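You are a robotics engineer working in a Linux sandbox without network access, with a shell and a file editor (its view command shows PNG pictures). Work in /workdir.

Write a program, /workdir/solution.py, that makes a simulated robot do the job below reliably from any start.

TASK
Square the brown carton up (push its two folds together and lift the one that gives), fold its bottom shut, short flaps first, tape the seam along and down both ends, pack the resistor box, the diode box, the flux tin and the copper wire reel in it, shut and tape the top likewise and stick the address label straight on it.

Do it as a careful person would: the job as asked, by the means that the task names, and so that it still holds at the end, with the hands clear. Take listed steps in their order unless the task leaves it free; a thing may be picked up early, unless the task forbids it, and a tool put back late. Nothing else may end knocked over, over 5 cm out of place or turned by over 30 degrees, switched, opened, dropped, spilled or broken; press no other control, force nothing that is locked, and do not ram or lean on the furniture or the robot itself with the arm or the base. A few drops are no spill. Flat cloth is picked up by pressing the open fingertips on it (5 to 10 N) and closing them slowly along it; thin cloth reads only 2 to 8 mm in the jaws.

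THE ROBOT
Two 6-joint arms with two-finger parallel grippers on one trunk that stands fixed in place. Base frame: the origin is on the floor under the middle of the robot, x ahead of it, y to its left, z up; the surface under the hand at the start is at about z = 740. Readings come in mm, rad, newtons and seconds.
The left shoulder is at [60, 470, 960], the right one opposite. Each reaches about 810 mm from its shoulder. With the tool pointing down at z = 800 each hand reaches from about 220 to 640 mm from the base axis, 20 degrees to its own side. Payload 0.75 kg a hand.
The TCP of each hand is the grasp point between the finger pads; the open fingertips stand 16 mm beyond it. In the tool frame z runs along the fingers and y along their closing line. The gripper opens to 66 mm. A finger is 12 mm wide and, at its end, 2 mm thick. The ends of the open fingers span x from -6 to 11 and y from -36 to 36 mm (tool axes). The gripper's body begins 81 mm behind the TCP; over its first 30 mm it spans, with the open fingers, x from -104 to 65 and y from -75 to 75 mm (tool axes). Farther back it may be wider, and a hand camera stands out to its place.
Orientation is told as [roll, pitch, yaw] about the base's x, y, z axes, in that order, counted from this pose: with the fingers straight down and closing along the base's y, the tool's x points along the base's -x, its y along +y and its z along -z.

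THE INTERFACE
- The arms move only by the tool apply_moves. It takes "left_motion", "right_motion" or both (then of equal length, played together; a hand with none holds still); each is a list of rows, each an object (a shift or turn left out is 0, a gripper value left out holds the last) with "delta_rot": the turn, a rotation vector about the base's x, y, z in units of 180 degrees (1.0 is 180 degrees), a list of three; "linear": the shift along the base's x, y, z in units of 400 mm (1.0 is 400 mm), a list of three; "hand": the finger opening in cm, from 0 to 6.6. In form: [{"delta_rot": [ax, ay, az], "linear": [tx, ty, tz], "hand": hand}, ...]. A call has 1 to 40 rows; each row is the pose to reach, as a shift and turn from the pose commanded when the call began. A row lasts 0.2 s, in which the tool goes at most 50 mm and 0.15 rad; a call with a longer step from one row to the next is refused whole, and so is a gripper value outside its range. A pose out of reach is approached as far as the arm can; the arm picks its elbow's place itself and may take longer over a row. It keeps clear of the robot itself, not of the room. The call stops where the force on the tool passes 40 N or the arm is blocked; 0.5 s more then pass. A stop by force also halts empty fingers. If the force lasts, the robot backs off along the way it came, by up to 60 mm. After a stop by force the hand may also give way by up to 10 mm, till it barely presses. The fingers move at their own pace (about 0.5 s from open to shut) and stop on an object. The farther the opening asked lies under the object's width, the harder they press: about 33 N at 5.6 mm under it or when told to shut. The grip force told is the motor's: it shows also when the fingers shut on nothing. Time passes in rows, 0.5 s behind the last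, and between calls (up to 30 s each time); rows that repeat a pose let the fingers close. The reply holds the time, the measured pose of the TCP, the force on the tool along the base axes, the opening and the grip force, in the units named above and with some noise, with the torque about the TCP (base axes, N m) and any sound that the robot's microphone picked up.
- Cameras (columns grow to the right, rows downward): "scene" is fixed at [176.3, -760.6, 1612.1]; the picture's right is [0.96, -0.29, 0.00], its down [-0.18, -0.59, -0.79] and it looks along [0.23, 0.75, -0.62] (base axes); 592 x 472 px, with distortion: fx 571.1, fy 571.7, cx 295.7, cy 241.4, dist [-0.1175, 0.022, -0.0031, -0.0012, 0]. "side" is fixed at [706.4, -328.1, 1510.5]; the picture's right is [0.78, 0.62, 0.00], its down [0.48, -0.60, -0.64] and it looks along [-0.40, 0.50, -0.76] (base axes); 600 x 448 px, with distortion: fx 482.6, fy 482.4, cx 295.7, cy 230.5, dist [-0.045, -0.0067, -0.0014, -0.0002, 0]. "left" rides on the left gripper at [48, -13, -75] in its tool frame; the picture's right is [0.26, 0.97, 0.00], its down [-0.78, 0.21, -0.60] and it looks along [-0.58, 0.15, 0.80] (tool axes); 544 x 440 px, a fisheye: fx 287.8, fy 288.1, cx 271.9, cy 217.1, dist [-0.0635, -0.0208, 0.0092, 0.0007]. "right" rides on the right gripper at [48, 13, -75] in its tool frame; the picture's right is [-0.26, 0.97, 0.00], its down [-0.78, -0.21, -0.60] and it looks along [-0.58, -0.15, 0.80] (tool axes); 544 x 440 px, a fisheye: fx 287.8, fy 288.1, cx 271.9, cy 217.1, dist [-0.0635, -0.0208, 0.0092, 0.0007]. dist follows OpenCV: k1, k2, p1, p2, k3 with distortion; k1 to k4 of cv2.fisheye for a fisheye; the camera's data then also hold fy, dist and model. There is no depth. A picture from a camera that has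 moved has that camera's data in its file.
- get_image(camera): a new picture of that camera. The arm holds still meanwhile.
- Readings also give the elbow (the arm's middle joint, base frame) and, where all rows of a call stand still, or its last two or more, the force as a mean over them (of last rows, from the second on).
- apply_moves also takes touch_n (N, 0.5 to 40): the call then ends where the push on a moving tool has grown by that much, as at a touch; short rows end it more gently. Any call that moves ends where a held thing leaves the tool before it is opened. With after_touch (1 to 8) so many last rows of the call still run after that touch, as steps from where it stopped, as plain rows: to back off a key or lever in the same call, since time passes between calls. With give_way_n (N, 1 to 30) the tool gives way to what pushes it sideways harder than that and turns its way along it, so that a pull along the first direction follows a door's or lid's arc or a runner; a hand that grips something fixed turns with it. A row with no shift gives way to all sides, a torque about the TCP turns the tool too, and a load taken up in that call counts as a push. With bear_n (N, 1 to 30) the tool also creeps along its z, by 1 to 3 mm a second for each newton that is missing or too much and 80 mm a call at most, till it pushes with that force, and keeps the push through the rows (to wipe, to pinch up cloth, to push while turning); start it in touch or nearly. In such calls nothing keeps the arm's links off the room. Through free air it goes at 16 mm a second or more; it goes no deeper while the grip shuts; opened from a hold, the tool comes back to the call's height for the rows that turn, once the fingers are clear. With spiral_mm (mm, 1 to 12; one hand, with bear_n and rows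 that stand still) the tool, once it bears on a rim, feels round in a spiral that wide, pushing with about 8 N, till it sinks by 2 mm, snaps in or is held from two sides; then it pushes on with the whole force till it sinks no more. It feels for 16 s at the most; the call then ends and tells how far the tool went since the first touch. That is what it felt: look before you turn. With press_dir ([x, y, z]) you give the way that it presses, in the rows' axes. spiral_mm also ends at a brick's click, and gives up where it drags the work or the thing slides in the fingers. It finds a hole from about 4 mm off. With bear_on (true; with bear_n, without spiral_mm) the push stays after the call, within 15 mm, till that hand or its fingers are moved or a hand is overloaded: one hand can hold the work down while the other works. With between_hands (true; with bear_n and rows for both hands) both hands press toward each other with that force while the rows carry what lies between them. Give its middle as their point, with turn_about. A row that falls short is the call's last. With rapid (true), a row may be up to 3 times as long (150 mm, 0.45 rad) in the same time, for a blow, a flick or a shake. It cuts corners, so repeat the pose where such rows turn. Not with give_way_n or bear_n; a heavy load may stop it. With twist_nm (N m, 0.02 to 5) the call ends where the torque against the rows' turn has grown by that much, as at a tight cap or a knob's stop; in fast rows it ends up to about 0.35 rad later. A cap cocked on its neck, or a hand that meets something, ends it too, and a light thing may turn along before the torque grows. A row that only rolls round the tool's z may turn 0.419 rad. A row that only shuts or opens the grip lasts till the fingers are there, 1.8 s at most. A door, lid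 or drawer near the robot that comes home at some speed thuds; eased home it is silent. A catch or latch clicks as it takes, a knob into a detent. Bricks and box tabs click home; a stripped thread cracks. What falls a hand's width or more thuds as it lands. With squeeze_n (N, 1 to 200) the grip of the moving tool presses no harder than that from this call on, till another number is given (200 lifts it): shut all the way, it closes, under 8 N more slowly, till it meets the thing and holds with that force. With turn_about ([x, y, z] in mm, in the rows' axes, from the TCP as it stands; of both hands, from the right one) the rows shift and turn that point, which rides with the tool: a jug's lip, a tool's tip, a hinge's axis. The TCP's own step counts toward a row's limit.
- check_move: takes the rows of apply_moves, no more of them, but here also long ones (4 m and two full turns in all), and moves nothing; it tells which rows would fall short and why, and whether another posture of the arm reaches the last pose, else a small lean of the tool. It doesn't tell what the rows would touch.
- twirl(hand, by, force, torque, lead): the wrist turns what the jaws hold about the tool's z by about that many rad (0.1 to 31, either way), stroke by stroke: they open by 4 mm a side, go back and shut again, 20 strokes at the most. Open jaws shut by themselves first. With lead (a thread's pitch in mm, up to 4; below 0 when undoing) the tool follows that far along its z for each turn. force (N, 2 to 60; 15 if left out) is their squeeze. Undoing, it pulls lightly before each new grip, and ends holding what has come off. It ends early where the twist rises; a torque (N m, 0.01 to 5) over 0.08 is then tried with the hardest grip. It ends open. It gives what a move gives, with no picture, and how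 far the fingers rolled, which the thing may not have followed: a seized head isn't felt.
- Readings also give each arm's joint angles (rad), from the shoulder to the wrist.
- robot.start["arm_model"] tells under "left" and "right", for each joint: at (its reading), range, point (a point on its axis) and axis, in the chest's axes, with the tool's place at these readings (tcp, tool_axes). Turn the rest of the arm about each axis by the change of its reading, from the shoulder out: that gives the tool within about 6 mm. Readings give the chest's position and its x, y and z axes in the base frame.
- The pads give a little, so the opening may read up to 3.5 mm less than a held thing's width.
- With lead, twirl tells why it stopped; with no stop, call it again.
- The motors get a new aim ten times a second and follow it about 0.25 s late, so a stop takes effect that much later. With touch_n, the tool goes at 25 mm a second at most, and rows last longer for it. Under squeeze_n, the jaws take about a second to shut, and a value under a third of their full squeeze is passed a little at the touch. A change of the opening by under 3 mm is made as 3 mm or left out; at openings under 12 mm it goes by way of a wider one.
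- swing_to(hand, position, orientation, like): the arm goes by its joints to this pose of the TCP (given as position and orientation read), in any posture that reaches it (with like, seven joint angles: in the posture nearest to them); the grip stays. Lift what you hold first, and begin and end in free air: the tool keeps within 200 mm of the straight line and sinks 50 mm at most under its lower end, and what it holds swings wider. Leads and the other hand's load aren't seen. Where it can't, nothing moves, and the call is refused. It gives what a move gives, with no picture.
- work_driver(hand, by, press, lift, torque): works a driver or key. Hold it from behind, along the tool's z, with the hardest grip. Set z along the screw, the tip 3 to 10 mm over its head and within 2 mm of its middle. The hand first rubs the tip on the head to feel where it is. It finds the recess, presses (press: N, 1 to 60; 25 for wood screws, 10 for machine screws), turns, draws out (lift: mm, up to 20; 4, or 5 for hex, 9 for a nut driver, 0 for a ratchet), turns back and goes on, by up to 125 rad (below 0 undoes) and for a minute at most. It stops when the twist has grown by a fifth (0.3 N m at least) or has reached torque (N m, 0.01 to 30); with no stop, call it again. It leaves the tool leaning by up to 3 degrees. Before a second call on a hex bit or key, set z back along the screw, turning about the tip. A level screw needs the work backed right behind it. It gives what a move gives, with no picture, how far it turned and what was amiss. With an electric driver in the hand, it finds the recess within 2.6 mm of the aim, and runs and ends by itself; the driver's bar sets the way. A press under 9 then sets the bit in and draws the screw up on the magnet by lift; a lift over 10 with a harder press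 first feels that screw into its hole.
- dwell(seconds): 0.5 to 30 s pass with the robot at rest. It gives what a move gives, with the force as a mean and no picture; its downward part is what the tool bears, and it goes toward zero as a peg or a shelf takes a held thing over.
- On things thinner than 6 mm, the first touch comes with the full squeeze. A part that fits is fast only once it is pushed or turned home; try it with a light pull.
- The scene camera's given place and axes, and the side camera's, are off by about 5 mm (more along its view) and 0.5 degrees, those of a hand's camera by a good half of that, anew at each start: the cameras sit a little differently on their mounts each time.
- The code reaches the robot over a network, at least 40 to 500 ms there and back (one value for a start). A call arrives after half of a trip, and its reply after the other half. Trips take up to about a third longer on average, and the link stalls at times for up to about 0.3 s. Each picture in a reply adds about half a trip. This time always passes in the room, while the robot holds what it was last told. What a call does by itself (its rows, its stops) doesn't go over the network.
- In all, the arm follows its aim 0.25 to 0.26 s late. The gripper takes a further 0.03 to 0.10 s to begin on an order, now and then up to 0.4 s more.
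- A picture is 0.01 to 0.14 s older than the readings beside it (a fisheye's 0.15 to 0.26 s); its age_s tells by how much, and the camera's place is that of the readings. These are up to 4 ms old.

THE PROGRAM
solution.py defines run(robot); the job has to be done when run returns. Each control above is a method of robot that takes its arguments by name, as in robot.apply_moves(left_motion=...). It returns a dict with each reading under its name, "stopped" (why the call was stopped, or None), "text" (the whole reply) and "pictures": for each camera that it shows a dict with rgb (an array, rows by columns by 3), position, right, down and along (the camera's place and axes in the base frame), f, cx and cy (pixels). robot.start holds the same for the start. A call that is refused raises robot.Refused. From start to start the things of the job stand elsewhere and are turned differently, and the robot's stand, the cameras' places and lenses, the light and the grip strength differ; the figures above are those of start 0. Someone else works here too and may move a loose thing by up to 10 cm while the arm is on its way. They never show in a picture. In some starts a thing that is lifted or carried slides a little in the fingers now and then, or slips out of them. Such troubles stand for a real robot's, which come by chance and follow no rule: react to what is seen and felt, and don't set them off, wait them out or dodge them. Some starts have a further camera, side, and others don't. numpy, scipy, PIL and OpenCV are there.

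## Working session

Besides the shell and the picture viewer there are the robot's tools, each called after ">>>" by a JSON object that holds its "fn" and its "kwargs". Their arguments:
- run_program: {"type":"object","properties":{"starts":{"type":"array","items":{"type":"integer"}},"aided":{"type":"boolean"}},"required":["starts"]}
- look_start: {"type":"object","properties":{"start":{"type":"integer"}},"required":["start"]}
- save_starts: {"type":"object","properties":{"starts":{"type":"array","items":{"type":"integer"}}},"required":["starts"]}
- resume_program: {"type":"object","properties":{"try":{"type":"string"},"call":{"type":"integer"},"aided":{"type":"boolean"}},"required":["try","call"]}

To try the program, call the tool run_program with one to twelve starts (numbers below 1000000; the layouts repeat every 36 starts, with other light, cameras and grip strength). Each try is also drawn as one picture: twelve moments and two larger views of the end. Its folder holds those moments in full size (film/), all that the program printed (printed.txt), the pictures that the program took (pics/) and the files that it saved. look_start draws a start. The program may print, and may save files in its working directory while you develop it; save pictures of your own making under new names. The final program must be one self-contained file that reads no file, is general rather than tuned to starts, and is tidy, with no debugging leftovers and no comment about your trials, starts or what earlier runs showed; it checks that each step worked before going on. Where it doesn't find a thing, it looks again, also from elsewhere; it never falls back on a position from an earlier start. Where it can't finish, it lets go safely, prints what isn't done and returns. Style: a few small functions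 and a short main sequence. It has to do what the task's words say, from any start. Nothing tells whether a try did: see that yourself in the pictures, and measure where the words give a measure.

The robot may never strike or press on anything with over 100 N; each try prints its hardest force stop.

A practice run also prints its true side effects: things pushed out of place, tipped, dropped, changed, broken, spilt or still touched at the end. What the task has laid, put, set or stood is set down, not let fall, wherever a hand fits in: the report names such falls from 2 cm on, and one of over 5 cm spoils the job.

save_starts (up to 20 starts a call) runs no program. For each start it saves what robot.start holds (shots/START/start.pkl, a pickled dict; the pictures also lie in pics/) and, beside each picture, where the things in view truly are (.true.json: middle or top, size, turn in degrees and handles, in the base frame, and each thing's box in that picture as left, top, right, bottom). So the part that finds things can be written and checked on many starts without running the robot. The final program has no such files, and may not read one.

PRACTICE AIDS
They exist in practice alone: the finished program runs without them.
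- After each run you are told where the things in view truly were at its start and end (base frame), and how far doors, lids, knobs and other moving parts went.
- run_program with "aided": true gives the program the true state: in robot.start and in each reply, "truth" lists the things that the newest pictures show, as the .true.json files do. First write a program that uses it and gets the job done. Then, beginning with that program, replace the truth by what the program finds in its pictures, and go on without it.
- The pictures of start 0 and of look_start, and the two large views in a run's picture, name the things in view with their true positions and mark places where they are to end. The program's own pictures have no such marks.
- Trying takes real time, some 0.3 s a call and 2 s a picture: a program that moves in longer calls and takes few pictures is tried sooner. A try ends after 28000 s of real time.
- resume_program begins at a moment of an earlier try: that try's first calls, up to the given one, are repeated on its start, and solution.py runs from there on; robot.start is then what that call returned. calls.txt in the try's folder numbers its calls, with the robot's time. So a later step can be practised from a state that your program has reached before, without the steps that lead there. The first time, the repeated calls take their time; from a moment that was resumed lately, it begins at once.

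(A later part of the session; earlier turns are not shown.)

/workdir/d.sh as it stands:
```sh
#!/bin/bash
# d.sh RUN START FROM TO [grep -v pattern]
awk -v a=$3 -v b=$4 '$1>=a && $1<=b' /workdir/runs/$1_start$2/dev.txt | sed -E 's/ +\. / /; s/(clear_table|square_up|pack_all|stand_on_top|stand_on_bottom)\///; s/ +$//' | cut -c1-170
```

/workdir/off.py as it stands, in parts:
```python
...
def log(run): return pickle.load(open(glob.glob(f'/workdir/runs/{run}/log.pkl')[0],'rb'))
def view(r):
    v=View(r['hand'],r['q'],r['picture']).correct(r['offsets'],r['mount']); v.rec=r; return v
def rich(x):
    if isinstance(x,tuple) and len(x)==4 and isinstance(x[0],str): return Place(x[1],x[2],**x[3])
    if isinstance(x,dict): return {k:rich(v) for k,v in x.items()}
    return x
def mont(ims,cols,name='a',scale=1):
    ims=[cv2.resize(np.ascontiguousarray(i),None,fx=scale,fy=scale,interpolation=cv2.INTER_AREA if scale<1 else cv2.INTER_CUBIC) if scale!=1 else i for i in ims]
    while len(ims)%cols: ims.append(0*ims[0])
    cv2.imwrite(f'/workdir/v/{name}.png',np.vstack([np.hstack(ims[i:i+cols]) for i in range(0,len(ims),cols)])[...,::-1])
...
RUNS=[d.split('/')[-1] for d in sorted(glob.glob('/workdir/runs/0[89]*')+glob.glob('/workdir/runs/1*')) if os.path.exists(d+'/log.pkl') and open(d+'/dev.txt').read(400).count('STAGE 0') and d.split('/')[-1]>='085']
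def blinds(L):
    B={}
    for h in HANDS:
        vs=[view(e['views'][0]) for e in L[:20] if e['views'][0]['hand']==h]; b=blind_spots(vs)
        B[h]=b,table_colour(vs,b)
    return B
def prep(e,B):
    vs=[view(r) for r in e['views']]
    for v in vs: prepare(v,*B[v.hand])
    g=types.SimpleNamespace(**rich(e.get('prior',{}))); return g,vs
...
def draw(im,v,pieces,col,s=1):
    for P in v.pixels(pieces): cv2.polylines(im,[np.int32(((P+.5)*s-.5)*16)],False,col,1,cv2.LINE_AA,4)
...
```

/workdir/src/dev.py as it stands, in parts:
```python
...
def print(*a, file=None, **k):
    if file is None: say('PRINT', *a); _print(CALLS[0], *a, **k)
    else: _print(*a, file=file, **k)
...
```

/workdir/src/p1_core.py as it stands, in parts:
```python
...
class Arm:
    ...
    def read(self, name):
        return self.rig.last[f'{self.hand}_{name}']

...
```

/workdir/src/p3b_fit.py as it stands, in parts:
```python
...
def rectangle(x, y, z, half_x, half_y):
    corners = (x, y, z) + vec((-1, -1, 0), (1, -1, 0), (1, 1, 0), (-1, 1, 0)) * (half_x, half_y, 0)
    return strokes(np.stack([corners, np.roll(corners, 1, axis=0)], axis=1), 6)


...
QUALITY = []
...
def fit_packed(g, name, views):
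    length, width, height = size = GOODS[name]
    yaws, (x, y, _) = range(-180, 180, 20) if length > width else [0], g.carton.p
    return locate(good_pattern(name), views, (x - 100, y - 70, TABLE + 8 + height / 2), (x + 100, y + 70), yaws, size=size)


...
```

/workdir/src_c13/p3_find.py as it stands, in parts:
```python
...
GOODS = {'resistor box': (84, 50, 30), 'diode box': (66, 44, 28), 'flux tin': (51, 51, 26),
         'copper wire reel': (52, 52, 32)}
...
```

```bash
cd /workdir; ./d.sh 095 21 70 100 | grep -v 'find_goods' | cut -c1-150; echo; ./d.sh 095 21 100 236 | grep -E 'TRUE|cage|press|PRINT|slide' | grep -v find_goods | cut -c1-150
```

```text
70 calibrate t149 r 300,-174,1025 e0,0,0 F1,0,0 w66
70 STAGE 1 clear_table(g) t149
71 find_things/find_gun t154 l 355,517,995 e0,-1,0 F-3,-1,-2 w66
73 find_things/find_gun gun TRUE 459,541,769 y0  GOT 453,541,769 y-0  q160 0.6s
74 find_things/find_carton t159 l 428,361,1061 e0,0,-1 F-6,2,-3 w66
75 find_things/find_carton t161 r 332,74,1001 e0,2,0 F-4,-6,-3 w66
79 find_things/find_carton carton TRUE 463,263,746 y-26 llying s2 c0 n0 f0 r0 l0 t1 GOT 460,264,745 y-26 llying s2 c0 n0 f0 r0 l0 q84,26 1.1s
80 find_things/find_label t167 l 407,215,1053 e1,1,-1 F-4,4,-2 w66
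81 find_things/find_label t169 r 378,-51,1017 e1,0,0 F-8,-9,-4 w66
85 find_things/find_label label TRUE 560,-25,815 y-20  GOT 555,-25,815 y-20  q97,77 0.3s
85 find_things/find_good good resistor box TRUE 304,41,755 y-77  GOT 298,41,755 y-77  q116,125 3.4s
85 find_things/find_good good diode box TRUE 466,-55,754 y100  GOT 461,-56,754 y101  q0,106 3.2s
85 find_things/find_good good flux tin TRUE 580,101,753 y154  GOT 575,100,753 y0  q171,158 0.2s
85 find_things/find_good good copper wire reel TRUE 313,-118,756 y109  GOT 309,-117,756 y0  q123,95 0.2s
86 park/pick t188 r 300,-170,1016 e0,0,4 F3,4,2 w66
87 park/pick t191 l 292,61,869 e2,1,0 F1,-2,1 w66
89 park/pick/find_good good resistor box TRUE 304,41,755 y-77  GOT 299,41,755 y-77  q145 1.7s
90 park/pick t195 l 302,27,796 e1,-2,0 F0,-1,2 w66
91 park/pick t196 l 304,25,795 e-1,1,1 F-3,6,1 w66
92 park/pick t197 l 306,20,772 e-3,5,-16 F-1,6,21 w66
93 park/pick t198 l 306,18,772 e-3,7,-16 F-8,14,30 w66
94 park/pick t199 l 305,20,765 e-2,5,-9 F2,-1,-1 w66 stopped in row 2 (left hand): the force on the tool passed its limit at 46 N (the readings are fr
95 park/pick t200 l 304,23,756 e1,-2,9 F0,0,2 w66
96 park/pick t201 r 300,-171,1015 e0,0,0 F0,0,-1 w66
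96 PRINT move the resistor box out of the way: stopped in row 2 (left hand): the force on the tool passed its limit at 46 N (the readings are from aft
97 withdraw/release t202 l 304,25,748 e1,-2,8 F0,1,2 w66
98 withdraw/release t203 l 303,26,746 e1,-3,10 F0,0,3 w66
99 withdraw/release t206 l 300,44,847 e0,-4,16 F0,0,-3 w66
100 withdraw/release t206 r 300,-171,1016 e0,0,0 F-1,1,0 w66

114 park/pick/find_good good resistor box TRUE 311,-19,755 y-77  GOT 306,-19,755 y-78  q146 1.6s
136 park/find_good good resistor box TRUE 386,-120,755 y-89  GOT 381,-121,755 y-89  q0,136 3.1s
137 park/draw_out/slide t276 l 329,428,1077 e0,2,3 F4,1,3 w66
138 park/draw_out/slide t278 r 459,-58,858 e3,2,13 F4,5,1 w20
139 park/draw_out/slide t279 r 462,-58,785 e0,2,1 F0,2,2 w20
140 park/draw_out/slide t280 r 462,-57,784 e0,1,2 F-3,-4,1 w20
141 park/draw_out/slide t281 r 463,-55,786 e-1,-1,0 F-5,-7,1 w20
142 park/draw_out/slide t283 r 462,-56,772 e0,0,-6 F0,-1,17 w20
143 park/draw_out/slide t285 r 429,-42,772 e0,-2,-6 F7,5,4 w20
144 park/draw_out/slide t286 r 428,-43,865 e2,-1,1 F-1,0,-4 w20
150 park/draw_out/find_good good diode box TRUE 433,-41,754 y100  GOT 429,-41,754 y101  q0,110 3.1s
154 park/pick/find_good good diode box TRUE 433,-41,754 y100  GOT 427,-40,754 y101  q153 1.7s
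175 park/find_good good diode box TRUE 443,-76,754 y-60  GOT 439,-76,754 y-61  q0,122 3.1s
179 park/pick/find_good good flux tin TRUE 580,101,753 y154  GOT 576,100,753 y0  q175 0.1s
198 park/find_good good flux tin TRUE 467,-11,753 y169  GOT 462,-12,753 y0  q89,171 0.2s
204 find_carton carton TRUE 463,263,746 y-26 llying s2 c0 n0 f0 r0 l0 t1 GOT 461,263,745 y-25 llying s2 c0 n0 f0 r0 l0 q83,20 1.1s
205 lay_ready/drag/slide t399 r 301,-171,1018 e-1,0,2 F2,4,2 w66
206 lay_ready/drag/slide t401 l 504,354,855 e1,-1,-2 F2,0,2 w20
207 lay_ready/drag/slide t403 l 504,354,769 e0,0,-1 F1,-1,2 w20
208 lay_ready/drag/slide t404 l 499,355,751 e5,-2,-3 F-6,1,22 w20
209 lay_ready/drag/slide t409 l 368,363,751 e0,-2,-3 F10,-1,9 w20
210 lay_ready/drag/slide t410 l 370,362,846 e-2,-1,2 F-1,1,-3 w20
216 lay_ready/find_carton carton TRUE 372,264,746 y-4 llying s2 c0 n0 f0 r0 l0 t1 GOT 368,266,745 y-4 llying s2 c0 n0 f0 r0 l0 q92,13 1.1s
217 cage_folds t422 l 386,469,847 e1,0,-1 F1,-1,2 w66
218 cage_folds t426 r 354,58,852 e0,0,-2 F-4,-6,1 w66
219 cage_folds t427 l 384,467,763 e2,-1,-1 F1,1,2 w4 r 353,57,762 e1,4,2 F-4,-5,2 w15
220 cage_folds t428 l 387,467,761 e-1,0,1 F-4,-1,2 w4 r 358,64,766 e-3,-3,-1 F-4,-6,2 w15
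221 cage_folds t429 r 351,59,762 e3,2,3 F5,7,-2 w15
222 cage_folds t430 r 354,61,765 e1,0,0 F0,0,-3 w15
223 cage_folds t432 l 387,464,741 e-1,1,-3 F-10,2,21 w3 r 354,62,748 e1,1,-11 F-12,-24,24 w17
224 cage_folds t435 l 386,449,742 e-1,2,-2 F3,9,2 w3 r 351,83,751 e5,-6,-7 F-5,-11,6 w15
225 pop/press_folds t436 l 386,449,742 e-1,-1,-1 F2,8,-1 w3 r 353,83,768 e3,-1,3 F-1,-5,-5 w16
226 pop/press_folds t437 l 386,448,742 e-1,0,-1 F6,15,-3 w2 r 355,84,771 e1,-2,0 F-1,-14,-3 w18
227 pop/press_folds t439 l 385,448,743 e-1,0,-2 F3,21,-3 w0 r 357,85,772 e-1,-2,-1 F-2,-20,-1 w19
228 pop/press_folds t440 l 383,446,744 e1,2,-2 F3,27,-5 w0 r 357,86,773 e-1,-3,-2 F-6,-30,-1 w19
229 pop/press_folds t441 l 385,444,743 e-1,-3,-1 F4,18,-3 w1 r 358,84,791 e-2,-1,1 F-1,-14,-2 w17
230 pop/press_folds t443 l 386,437,742 e-3,-7,1 F6,17,-3 w2 r 357,81,821 e-1,1,-1 F1,-9,0 w17
230 PRINT square the carton up: neither fold gives
235 PRINT while letting go: stopped in row 11 (right hand): the held thing left the tool; the commanded pose is now the measured one
```

```bash
cd /workdir; cat > t25.py <<'E'
import glob,re,sys
for d in sorted(sum([glob.glob('runs/'+a) for a in sys.argv[1:]],[])):
    L=open(d+'/dev.txt').read().split('\n'); i=0
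    while i<len(L):
        if 'press_folds' in L[i] and 'cage_folds' in L[i-1]:
            def P(l):
                m=re.findall(r'([lr]) (\S+) e(\S+) F(\S+) w(\d+)',l); return {h:([*map(int,p.split(','))],[*map(int,e.split(','))],[*map(int,f.split(','))],int(w)) for h,p,e,f,w in m}
            a,b=P(L[i-2]),P(L[i-1]); c=[l for l in L[:i] if 'carton TRUE' in l][-1].split()
            t=c[c.index('TRUE')+1].split(','); gt=c[c.index('GOT')+1].split(',')
            o='%s off%3d,%3d z l%d r%d>%d |'%(d[5:].replace('_start',':'),int(gt[0])-int(t[0]),int(gt[1])-int(t[1]),a['l'][0][2],a['r'][0][2],b['r'][0][2])
            d0=b['l'][0][1]-b['r'][0][1]; o+=' d%d'%d0
            for l in L[i:i+6]:
                p=P(l)
                if 'press_folds' in l and len(p)==2: o+=' %3d/%d/%d'%(p['l'][0][1]-p['r'][0][1]-d0,p['r'][0][2]-b['r'][0][2],p['r'][3])
            print(o, 'FAIL' if 'press_folds' not in L[i+7] else '')
        i+=1
E
python3 t25.py '094*' '095*'
```

```text
094:10 off -1,  7 z l742 r746>750 | d367  -1/17/15  -1/18/16  -3/20/17  -5/21/18  -6/40/17 -10/68/16 FAIL
094:10 off -1,  6 z l742 r746>746 | d380   0/17/14  -2/18/13  -3/19/12  -4/19/12  -8/41/13 -21/74/14 
094:3 off -5,  0 z l744 r747>746 | d382  -1/20/14  -2/20/13  -3/21/13  -4/21/12  -8/43/13 -22/75/14 
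094:4 off  2, -3 z l739 r739>739 | d379  -1/20/14  -2/23/13  -3/24/12  -5/27/12 -11/51/13 -23/76/14 
094:5 off  4, -7 z l741 r743>743 | d379   0/18/14  -2/19/13  -2/19/13  -4/20/11  -8/45/13 -21/75/14 
094:6 off -3,  0 z l738 r744>744 | d379   1/22/15  -1/23/14  -3/25/13  -3/26/12  -8/48/14 -20/76/15 
094:7 off  3,  2 z l742 r745>745 | d380   0/22/14  -2/21/13  -3/21/12  -4/22/11  -9/48/13 -23/78/14 
094:8 off  0, -4 z l739 r743>743 | d382  -1/22/14  -2/23/14  -4/23/13  -5/25/12  -8/45/14 -23/77/14 
094:9 off  5,  3 z l741 r744>744 | d376  -2/23/14  -3/23/13  -4/25/12  -5/25/12 -11/49/13 -23/77/14 
095:11 off  1, -3 z l741 r743>743 | d367   0/16/16  -1/17/16  -3/17/17  -3/19/18  -2/17/17   0/14/25 
095:11 off  1, -3 z l740 r743>743 | d367  -1/17/16  -2/19/18  -3/20/18  -3/21/18  -1/19/17   1/15/15 
095:11 off  1, -3 z l740 r743>743 | d368   0/18/15  -2/21/16  -3/22/18  -4/23/18  -3/19/17  -1/15/15 
095:12 off -7,  0 z l739 r743>744 | d379   0/23/13  -2/25/12  -4/27/12  -5/28/10 -10/50/13 -22/77/14 
095:13 off  1, -5 z l738 r744>745 | d380   1/21/14   0/22/13  -2/23/12  -4/24/10  -6/42/13 -20/77/14 
095:14 off -6,  4 z l740 r744>744 | d378   0/22/14  -1/22/14  -2/22/13  -4/24/11  -6/43/14 -21/77/14 
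095:15 off  3, -2 z l741 r744>744 | d381   0/21/14  -1/21/13  -2/22/13  -4/23/12  -7/42/13 -22/76/14 
095:16 off  5, -1 z l742 r747>747 | d380   1/21/14  -1/21/13  -2/22/12  -4/23/11  -8/47/13 -23/80/14 
095:17 off  8, -2 z l742 r744>744 | d379   0/23/14  -1/23/14  -3/24/13  -3/25/12  -8/46/14 -21/75/14 
095:18 off 11,  0 z l741 r745>745 | d378   1/20/14  -2/21/13  -3/22/12  -4/23/11  -7/45/13 -22/76/14 
095:19 off  1,  0 z l742 r744>744 | d381   1/21/14  -1/21/13  -2/21/13  -4/22/12  -7/41/13 -20/72/14 
095:20 off -7,  3 z l739 r743>744 | d380   1/22/15  -1/22/14  -2/24/13  -4/25/12  -7/46/14 -21/77/15 
095:21 off -4,  2 z l741 r748>751 | d366   0/17/16  -2/20/18  -3/21/19  -6/22/19  -6/40/17 -10/70/17 FAIL
095:21 off -4,  2 z l742 r748>751 | d367  -1/16/16  -1/18/17  -3/19/19  -5/21/19  -4/40/18  -9/67/17 FAIL
095:21 off -5,  1 z l741 r748>751 | d367  -1/18/16  -2/20/18  -3/21/18  -5/22/19  -2/17/16  -1/17/16 
095:22 off -5,  6 z l740 r743>742 | d379   1/19/14   1/20/14  -3/21/13  -3/22/12  -7/42/14 -22/77/14 
```

```bash
cd /workdir; ./d.sh 095 15 505 553 | grep -v 'find_goods' | sed 's/pack_goods\///' | cut -c1-150; for s in 13 16; do grep -B3 -A28 'PRINT pack' runs/095_start$s/dev.txt | sed -E 's/ +\. / /; s/pack_all\/pack_goods\///' | cut -c1-140 | grep -E 'TRUE|PRINT|stopped|pick' ; done
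```

```text
511 pack/find_carton t1163 l 297,467,1099 e0,1,1 F4,1,2 w66
512 pack/find_carton t1165 r 245,114,1051 e1,0,3 F4,10,3 w66
516 pack/find_carton carton TRUE 344,287,792 y5 lstanding s92 c1 n0 f0 r-50 l-52 t0 GOT 347,286,792 y5 lstanding s92 c1 n1 f3 r-51 l-53 q88 1.9s
517 pack/pick t1175 r 300,-170,1018 e0,0,2 F3,4,2 w66
518 pack/pick t1180 l 310,-79,872 e-3,0,0 F-4,7,0 w66
520 pack/pick/find_good good copper wire reel TRUE 286,-109,756 y-88  GOT 290,-108,756 y0  q217 0.1s
521 pack/pick t1183 l 287,-112,799 e1,0,-1 F0,-2,2 w66
522 pack/pick t1185 l 287,-111,759 e1,-1,-1 F-1,-1,1 w66
523 pack/pick t1187 l 286,-111,757 e1,-1,1 F-5,9,3 w51
524 pack/pick t1189 l 286,-108,852 e1,-4,15 F1,1,-12 w51
525 pack/set_down t1191 l 338,-118,873 e28,445,83 F3,-4,0 w51 stopped in row 5 (left hand): the arm was blocked; the commanded pose is now the measure
526 pack/set_down t1192 l 338,-117,873 e0,-1,0 F2,-3,-1 w51
527 pack/set_down t1193 r 306,-172,1033 e0,0,0 F0,0,0 w66
527 PRINT pack the goods: stopped in row 5 (left hand): the arm was blocked; the commanded pose is now the measured one
528 withdraw/put_good_back t1195 l 333,-108,947 e-1,0,-1 F4,-9,-1 w51
529 withdraw/put_good_back/set_down t1198 l 309,-106,884 e-22,-7,-16 F10,10,12 w51
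530 withdraw/put_good_back/set_down t1200 l 284,-109,800 e4,-3,3 F0,-2,0 w51
531 withdraw/put_good_back/set_down t1201 l 288,-111,798 e0,-1,5 F-5,10,-1 w51
532 withdraw/put_good_back/set_down t1202 l 290,-115,807 e-3,2,-4 F-1,3,-3 w51
533 withdraw/put_good_back/set_down t1203 l 290,-115,808 e-2,3,-5 F1,-3,-4 w51
534 withdraw/put_good_back/set_down t1205 l 288,-111,801 e0,-1,2 F3,-4,-4 w51
535 withdraw/put_good_back/set_down t1207 l 286,-111,757 e2,-1,2 F1,-1,3 w51
536 withdraw/put_good_back/set_down t1209 l 286,-111,758 e2,-1,1 F2,-5,0 w62
537 withdraw/put_good_back/set_down t1211 l 285,-110,794 e2,-2,4 F0,0,-2 w62
538 withdraw/put_good_back/set_down t1212 l 286,-109,859 e2,-3,9 F-2,4,-8 w62
539 withdraw/release t1214 l 286,-108,857 e0,-1,1 F3,-8,2 w62
540 withdraw/release t1216 l 286,-109,859 e0,0,0 F3,-4,2 w66
541 withdraw/release t1219 l 286,-81,894 e4,-5,69 F0,2,0 w66 stopped in row 11 (left hand): the arm was blocked (hand on the other arm); the commanded
543 withdraw/release t1220 r 310,-170,1058 e0,0,0 F0,-1,0 w66
543 PRINT while letting go: stopped in row 11 (left hand): the arm was blocked (hand on the other arm); the commanded pose is now the measured one
544 withdraw/release t1222 l 287,-81,894 e0,0,0 F0,0,0 w66
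545 withdraw/release t1223 l 287,-81,894 e0,0,0 F1,-2,0 w66
546 withdraw/release t1226 l 286,-57,904 e-3,11,85 F-1,5,-4 w66 stopped in row 9 (left hand): the arm was blocked; the commanded pose is now the measu
548 PRINT while letting go: stopped in row 9 (left hand): the arm was blocked; the commanded pose is now the measured one
519 pack/pick t1065 l 403,-80,864 e0,-3,-2 F-4,6,-2 w0 stopped in row 5 (left hand): the held thing left the tool; the commanded pose is now
520 pack/pick t1066 l 403,-81,865 e0,1,-1 F0,0,0 w0  
521 pack/pick t1067 r 298,-171,1007 e0,0,0 F0,0,0 w66  
521 PRINT pack the goods: stopped in row 5 (left hand): the held thing left the tool; the commanded pose is now the measured one
531 find_goods/find_good good flux tin TRUE 407,-78,753 y-77  GOT 403,-82,753 y0  q0,210 0.2s
531 find_goods/find_good good copper wire reel TRUE 320,-96,756 y-90  GOT 319,-98,756 y0  q132,172 0.2s
537 pack/find_carton carton TRUE 340,286,792 y7 lstanding s92 c1 n0 f0 r-53 l-51 t0 GOT 344,284,792 y7 lstanding s93 c1 n2 f2 r-56 l-53 q88 
538 pack/pick t1093 r 300,-169,1018 e0,-1,2 F2,4,2 w66  
539 pack/pick t1098 l 397,-49,867 e-2,-1,-2 F-6,8,0 w66  
541 pack/pick/find_good good flux tin TRUE 407,-78,753 y-77  GOT 403,-77,753 y0  q174 0.1s
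542 pack/pick t1102 l 405,-80,793 e-1,-1,-1 F1,-1,1 w66  
543 pack/pick t1103 l 404,-82,789 e0,0,3 F3,-3,3 w66  
544 pack/pick t1104 l 405,-82,796 e-1,1,-4 F-1,1,-2 w66  
545 pack/pick t1105 l 403,-79,789 e1,-2,3 F2,-4,1 w66  
546 pack/pick t1106 l 405,-81,794 e-1,0,-2 F-8,10,1 w66  
547 pack/pick t1107 l 404,-82,753 e0,0,-1 F-1,2,3 w66  
548 pack/pick t1109 l 404,-82,753 e0,1,-1 F-2,3,5 w50  
549 pack/pick t1110 l 404,-82,860 e0,0,2 F-1,2,-5 w50  
584 pack/pick t1198 l 384,-23,869 e-1,-1,-3 F0,0,0 w0 stopped in row 4 (left hand): the held thing left the tool; the commanded pose is now 
585 pack/pick t1199 l 383,-22,869 e0,-1,0 F1,0,-1 w0  
586 pack/pick t1200 r 299,-171,1017 e0,0,0 F0,1,0 w66  
586 PRINT pack the goods: stopped in row 4 (left hand): the held thing left the tool; the commanded pose is now the measured one
596 find_goods/find_good good resistor box TRUE 429,-15,755 y-14  GOT 432,-19,755 y-14  q15,137 2.8s
602 pack/find_carton carton TRUE 339,289,792 y6 lstanding s92 c1 n0 f1 r-50 l-52 t0 GOT 345,287,792 y5 lstanding s92 c1 n-2 f0 r-51 l-53 q98
603 pack/pick t1228 r 298,-169,1018 e2,-1,2 F2,4,2 w66  
604 pack/pick t1233 l 412,-15,872 e0,1,-2 F-4,7,-1 w66  
606 pack/pick/find_good good resistor box TRUE 429,-15,755 y-14  GOT 432,-18,755 y-15  q158 1.6s
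607 pack/pick t1238 l 448,-22,798 e0,0,-2 F0,-1,2 w66  
608 pack/pick t1239 l 449,-22,795 e-1,0,1 F0,-1,2 w66  
609 pack/pick t1240 l 449,-21,756 e-1,-1,0 F1,-2,1 w66  
610 pack/pick t1242 l 449,-21,755 e-1,-1,1 F-1,1,6 w48  
611 pack/pick t1243 l 449,-21,864 e-1,-1,2 F0,0,-4 w48  
620 pack/look_in packed resistor box TRUE 305,258,762 y-83  GOT 310,256,763 y-84  q134 0.2s
```

```bash
cd /workdir; ./d.sh 095 18 690 793 | grep -E 'TRUE|take_label|PRINT|release' | cut -c1-150; grep -h 'stuck' runs/095*/dev.txt | grep TRUE | cut -c1-120; grep -h 'packed' runs/095*/dev.txt | awk '{print $(NF-5),$(NF-4),$(NF-3),$(NF-2),$(NF-1)}' | tr '\n' ';' | cut -c1-3000
```

```text
694 stick_label/find_label label TRUE 542,-64,815 y17  GOT 569,-38,815 y16  q73,81 0.3s
695 stick_label/take_label t1382 l 332,428,1079 e-2,2,1 F4,0,2 w66
696 stick_label/take_label t1385 r 302,-171,1017 e-2,1,3 F4,4,2 w66
697 stick_label/take_label t1387 r 471,-83,943 e0,2,-8 F-4,-5,2 w66
698 stick_label/take_label t1389 r 482,-79,833 e0,0,-3 F-3,-3,3 w24
699 stick_label/take_label t1390 r 482,-78,829 e0,-1,1 F-4,-3,3 w24
700 stick_label/take_label t1391 r 502,-72,817 e1,0,1 F-4,-4,3 w24
701 stick_label/take_label t1393 r 530,-63,813 e2,-1,2 F-8,-5,3 w24
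702 stick_label/take_label t1394 r 530,-62,812 e3,-1,3 F-11,-7,4 w25
703 stick_label/take_label t1395 r 530,-63,812 e2,-1,3 F-10,-4,-3 w25
704 stick_label/take_label t1396 r 530,-62,813 e2,-2,2 F-14,-5,-2 w25
705 stick_label/take_label t1397 r 530,-61,814 e2,-2,1 F-9,3,-4 w25
706 stick_label/take_label t1399 r 531,-62,813 e1,-1,2 F-2,6,-3 w6
707 stick_label/take_label t1401 r 516,-81,812 e-23,7,130 F-2,-3,0 w7 stopped in row 11 (right hand): the arm was blocked (hand on something outside);
708 stick_label/take_label t1402 l 330,429,1078 e0,0,0 F0,1,0 w66
709 stick_label/take_label t1403 r 516,-81,812 e0,0,0 F-8,-3,-1 w7
709 PRINT stick the label on: stopped in row 11 (right hand): the arm was blocked (hand on something outside); the commanded pose is now the measured 
710 withdraw/release t1404 l 330,429,1078 e0,0,0 F0,1,-1 w66
711 withdraw/release t1404 r 516,-81,812 e0,0,0 F-7,-3,1 w7
712 withdraw/release t1406 r 521,-84,814 e-5,3,-2 F0,1,-2 w22
713 withdraw/release t1409 r 477,-96,894 e-5,2,-3 F3,5,-5 w22
714 withdraw/release t1410 r 475,-94,978 e-3,0,-1 F0,0,-4 w22
715 withdraw/release t1413 r 304,-168,1019 e-4,-2,1 F3,5,2 w22
716 withdraw/release t1413 l 330,429,1078 e0,0,0 F0,1,0 w66
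717 withdraw/release t1414 r 306,-170,1019 e-2,2,0 F0,1,0 w22
723 stick_label/find_carton carton TRUE 366,188,792 y34 lstanding s92 c1 n96 f94 r90 l90 t0 GOT 377,186,792 y34 lstanding s93 c1 n97 f96 r90 l90 q97 0
729 stick_label/find_label label TRUE 532,-79,815 y22  GOT 556,-49,815 y21  q96,67 0.3s
730 stick_label/take_label t1431 l 331,429,1078 e-1,1,2 F4,-2,2 w66
731 stick_label/take_label t1434 r 302,-171,1018 e-2,1,2 F4,5,1 w66
732 stick_label/take_label t1437 r 462,-96,947 e-1,0,-11 F0,-1,2 w66
733 stick_label/take_label t1438 r 471,-93,832 e0,0,-2 F-3,-4,3 w24
734 stick_label/take_label t1439 r 472,-94,829 e-1,0,1 F-3,-4,3 w24
735 stick_label/take_label t1441 r 492,-87,817 e0,1,1 F-4,-4,2 w24
736 stick_label/take_label t1443 r 519,-77,812 e3,-1,3 F-9,-6,2 w25
737 stick_label/take_label t1444 r 520,-78,810 e2,0,5 F-11,-5,-3 w25
738 stick_label/take_label t1445 r 520,-76,812 e2,-1,3 F-13,-6,-3 w25
739 stick_label/take_label t1446 r 522,-76,816 e0,-1,0 F-13,-4,-4 w25
740 stick_label/take_label t1447 r 524,-76,818 e-1,-2,-3 F-4,0,-2 w6
741 stick_label/take_label t1450 r 504,-97,813 e-20,4,129 F-6,-6,0 w6 stopped in row 11 (right hand): the arm was blocked (hand on something outside);
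742 stick_label/take_label t1450 l 329,430,1077 e0,0,0 F-1,1,0 w66
743 stick_label/take_label t1451 r 504,-97,812 e0,0,0 F-5,-1,-2 w6
743 PRINT stick the label on: stopped in row 11 (right hand): the arm was blocked (hand on something outside); the commanded pose is now the measured 
744 withdraw/release t1452 l 329,430,1077 e0,0,0 F-1,1,0 w66
745 withdraw/release t1453 r 504,-97,812 e0,0,0 F-4,0,-5 w6
746 withdraw/release t1454 r 504,-97,813 e0,0,0 F0,0,0 w21
747 withdraw/release t1457 r 463,-110,895 e-3,1,-3 F3,4,-5 w21
748 withdraw/release t1458 r 462,-110,979 e-2,1,-2 F0,0,-3 w21
749 withdraw/release t1461 r 304,-166,1019 e-4,-4,1 F3,4,1 w21
750 withdraw/release t1462 l 329,430,1077 e0,0,0 F-1,1,0 w66
751 withdraw/release t1463 r 305,-168,1019 e-1,1,0 F-1,-1,-1 w21
757 stick_label/find_carton carton TRUE 366,188,792 y34 lstanding s92 c1 n96 f94 r90 l90 t0 GOT 377,187,792 y34 lstanding s93 c1 n97 f96 r90 l90 q96 0
763 stick_label/find_label label TRUE 523,-90,815 y26  GOT 545,-60,815 y26  q75,55 0.3s
764 stick_label/take_label t1479 l 331,429,1078 e-1,1,2 F4,-1,2 w66
765 stick_label/take_label t1482 r 302,-171,1017 e-2,1,3 F4,4,2 w66
766 stick_label/take_label t1485 r 455,-108,948 e-2,-2,-12 F2,1,3 w66
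767 stick_label/take_label t1487 r 464,-107,830 e-1,-1,0 F-4,-4,3 w24
768 stick_label/take_label t1489 r 485,-101,820 e0,0,-1 F-4,-4,3 w24
769 stick_label/take_label t1490 r 484,-100,819 e0,-1,-1 F-4,-4,2 w24
770 stick_label/take_label t1492 r 510,-91,812 e4,-1,3 F-9,-6,3 w24
771 stick_label/take_label t1493 r 510,-91,811 e3,-1,4 F-13,-8,3 w25
772 stick_label/take_label t1494 r 512,-93,811 e2,1,4 F-14,-7,-4 w25
773 stick_label/take_label t1495 r 514,-93,813 e0,1,2 F-14,-6,-5 w25
774 stick_label/take_label t1496 r 516,-92,815 e-2,0,0 F-5,0,-3 w6
775 stick_label/take_label t1502 r 482,-111,950 e-4,1,-5 F3,6,-3 w0
792 stick_label/find_stuck_label stuck TRUE 387,140,845 y38  GOT 396,138,848 y38  q163 0.1s
793 PRINT DONE t1535
762 stick_label/find_stuck_label stuck TRUE 401,154,845 y34  GOT 396,157,848 y35  q168 0.1s
802 stick_label/find_stuck_label stuck TRUE 391,164,845 y36  GOT 391,161,848 y36  q143 0.1s
803 stick_label/find_stuck_label stuck TRUE 411,157,845 y35  GOT 406,159,848 y36  q208 0.1s
977 stick_label/find_stuck_label stuck TRUE 394,161,845 y34  GOT 396,161,848 y34  q197 0.1s
833 stick_label/find_stuck_label stuck TRUE 391,162,845 y35  GOT 395,160,848 y35  q242 0.1s
784 stick_label/find_stuck_label stuck TRUE 395,159,845 y35  GOT 400,153,848 y34  q191 0.1s
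792 stick_label/find_stuck_label stuck TRUE 387,140,845 y38  GOT 396,138,848 y38  q163 0.1s
783 stick_label/find_stuck_label stuck TRUE 391,153,845 y34  GOT 391,156,848 y34  q227 0.1s
760 stick_label/find_stuck_label stuck TRUE 402,156,845 y34  GOT 395,157,848 y34  q209 0.1s
798 stick_label/find_stuck_label stuck TRUE 399,153,845 y32  GOT 394,158,848 y33  q178 0.1s
y-86 GOT 311,252,763 y-85 q129;y-59 GOT 299,331,761 y0 q178;y-84 GOT 380,251,762 y-84 q117;y-8 GOT 367,335,764 y0 q149;y-83 GOT 308,248,763 y-84 q124;y97 GOT 377,247,762 y96 q118;y79 GOT 296,323,761 y0 q182;y115 GOT 361,332,764 y0 q156;y96 GOT 381,255,762 y96 q120;y146 GOT 300,330,761 y0 q166;y-5 GOT 365,337,764 y0 q143;y-85 GOT 313,254,763 y-85 q133;y95 GOT 313,253,763 y96 q134;y-85 GOT 381,252,762 y-85 q119;y-144 GOT 300,329,761 y0 q163;y136 GOT 366,334,764 y0 q136;y96 GOT 381,253,762 y95 q125;y-73 GOT 300,326,761 y0 q174;y150 GOT 368,333,764 y0 q143;y-83 GOT 310,256,763 y-84 q134;y97 GOT 381,251,762 y95 q119;y14 GOT 300,326,761 y0 q166;y-2 GOT 365,335,764 y0 q142;y-84 GOT 311,252,763 y-84 q130;y-86 GOT 313,254,763 y-85 q135;y-86 GOT 379,250,762 y-86 q113;y-5 GOT 298,327,761 y0 q172;y-14 GOT 363,334,764 y0 q155;y59 GOT 296,329,761 y0 q154;y-87 GOT 312,258,763 y-86 q132;y-147 GOT 362,334,764 y0 q154;y-85 GOT 376,254,762 y-86 q122;y-87 GOT 317,253,763 y-86 q131;y-85 GOT 381,248,762 y-85 q113;y175 GOT 300,326,761 y0 q173;y-3 GOT 366,333,764 y0 q160;y-85 GOT 313,256,763 y-84 q126;y-85 GOT 378,251,762 y-85 q113;y82 GOT 298,327,761 y0 q163;y114 GOT 363,336,764 y0 q148;
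```

```bash
cd /workdir; grep -h 'label TRUE' runs/095_start18/dev.txt | cut -c1-120; cat > t24.py <<'E'
from off import *
L=log('095_start18'); ims=[]
for e in [e for e in L if e['kind']=='label'][:2]:
    for r in e['views']:
        v=view(r); im=v.rgb.copy()
        for k,c in (('true',(0,255,0)),('got',(255,0,0))):
            P=rich(e[k]); draw(im,v,P.p+rectangle(0,0,0,57,38)@P.R.T,c)
        ims.append(im)
mont(ims,2)
E
python3 t24.py
```

```text
85 clear_table/find_things/find_label label TRUE 542,-64,815 y17  GOT 569,-37,815 y15  q75,76 0.3s
694 stick_label/find_label label TRUE 542,-64,815 y17  GOT 569,-38,815 y16  q73,81 0.3s
729 stick_label/find_label label TRUE 532,-79,815 y22  GOT 556,-49,815 y21  q96,67 0.3s
763 stick_label/find_label label TRUE 523,-90,815 y26  GOT 545,-60,815 y26  q75,55 0.3s
```

View /workdir/v/a.png

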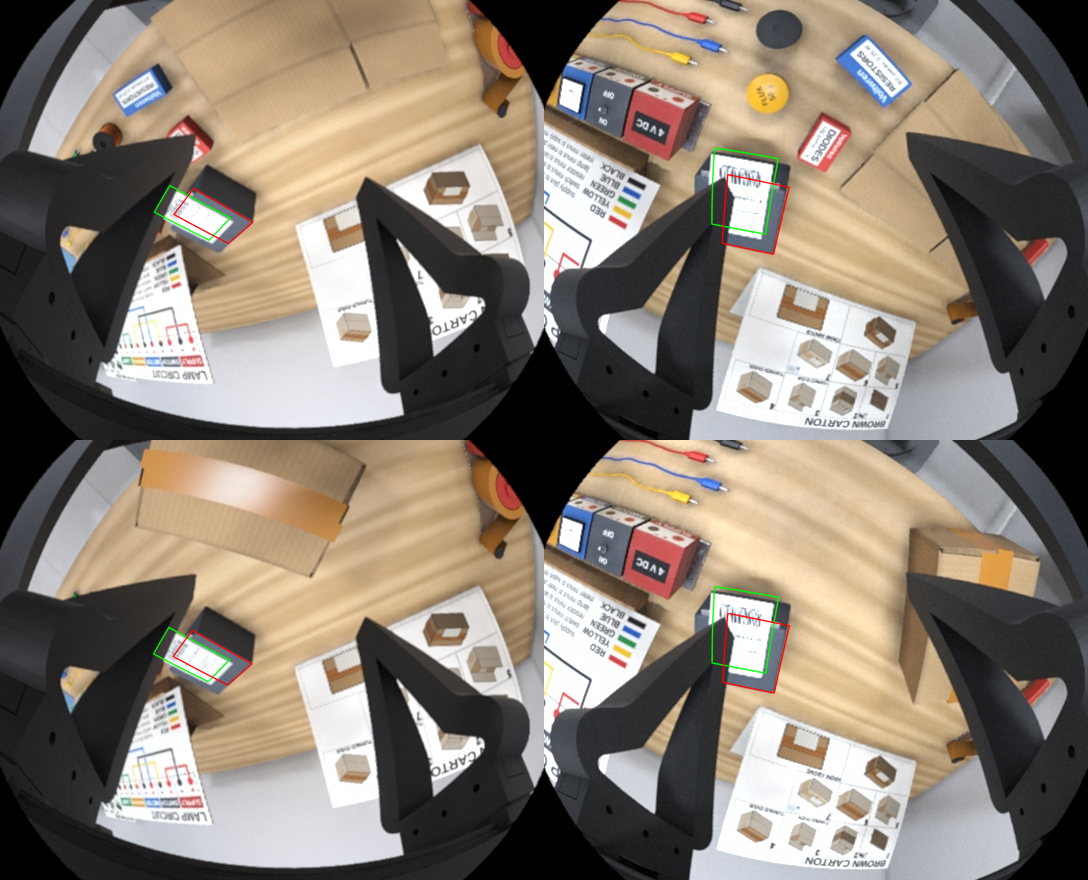

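```bash
cd /workdir; cat > t24.py <<'E'
from off import *
import collections
res=collections.defaultdict(list)
for run in [r for r in RUNS if r[:3]=='095']:
    L=log(run); B=blinds(L); inside=set()
    for e in [e for e in L if e['kind']=='packed']:
        g,vs=prep(e,B); inside.add(e['args'][0])
        for n in GOODS:
            fit_packed(g,n,vs); res[n,n in inside].append(QUALITY[0])
for k,v in sorted(res.items()): print(k,len(v),np.round([min(v),np.median(v),max(v)],2).tolist())
E
python3 t24.py
```

```text
('copper wire reel', False) 26 [0.17, 0.3, 0.4]
('copper wire reel', True) 14 [1.34, 1.43, 1.6]
('diode box', False) 10 [0.0, 0.0, 0.0]
('diode box', True) 30 [1.08, 1.17, 1.3]
('flux tin', False) 14 [0.02, 0.03, 0.03]
('flux tin', True) 26 [1.48, 1.66, 1.84]
('resistor box', False) 10 [0.0, 0.01, 0.02]
('resistor box', True) 30 [1.24, 1.32, 1.38]
```

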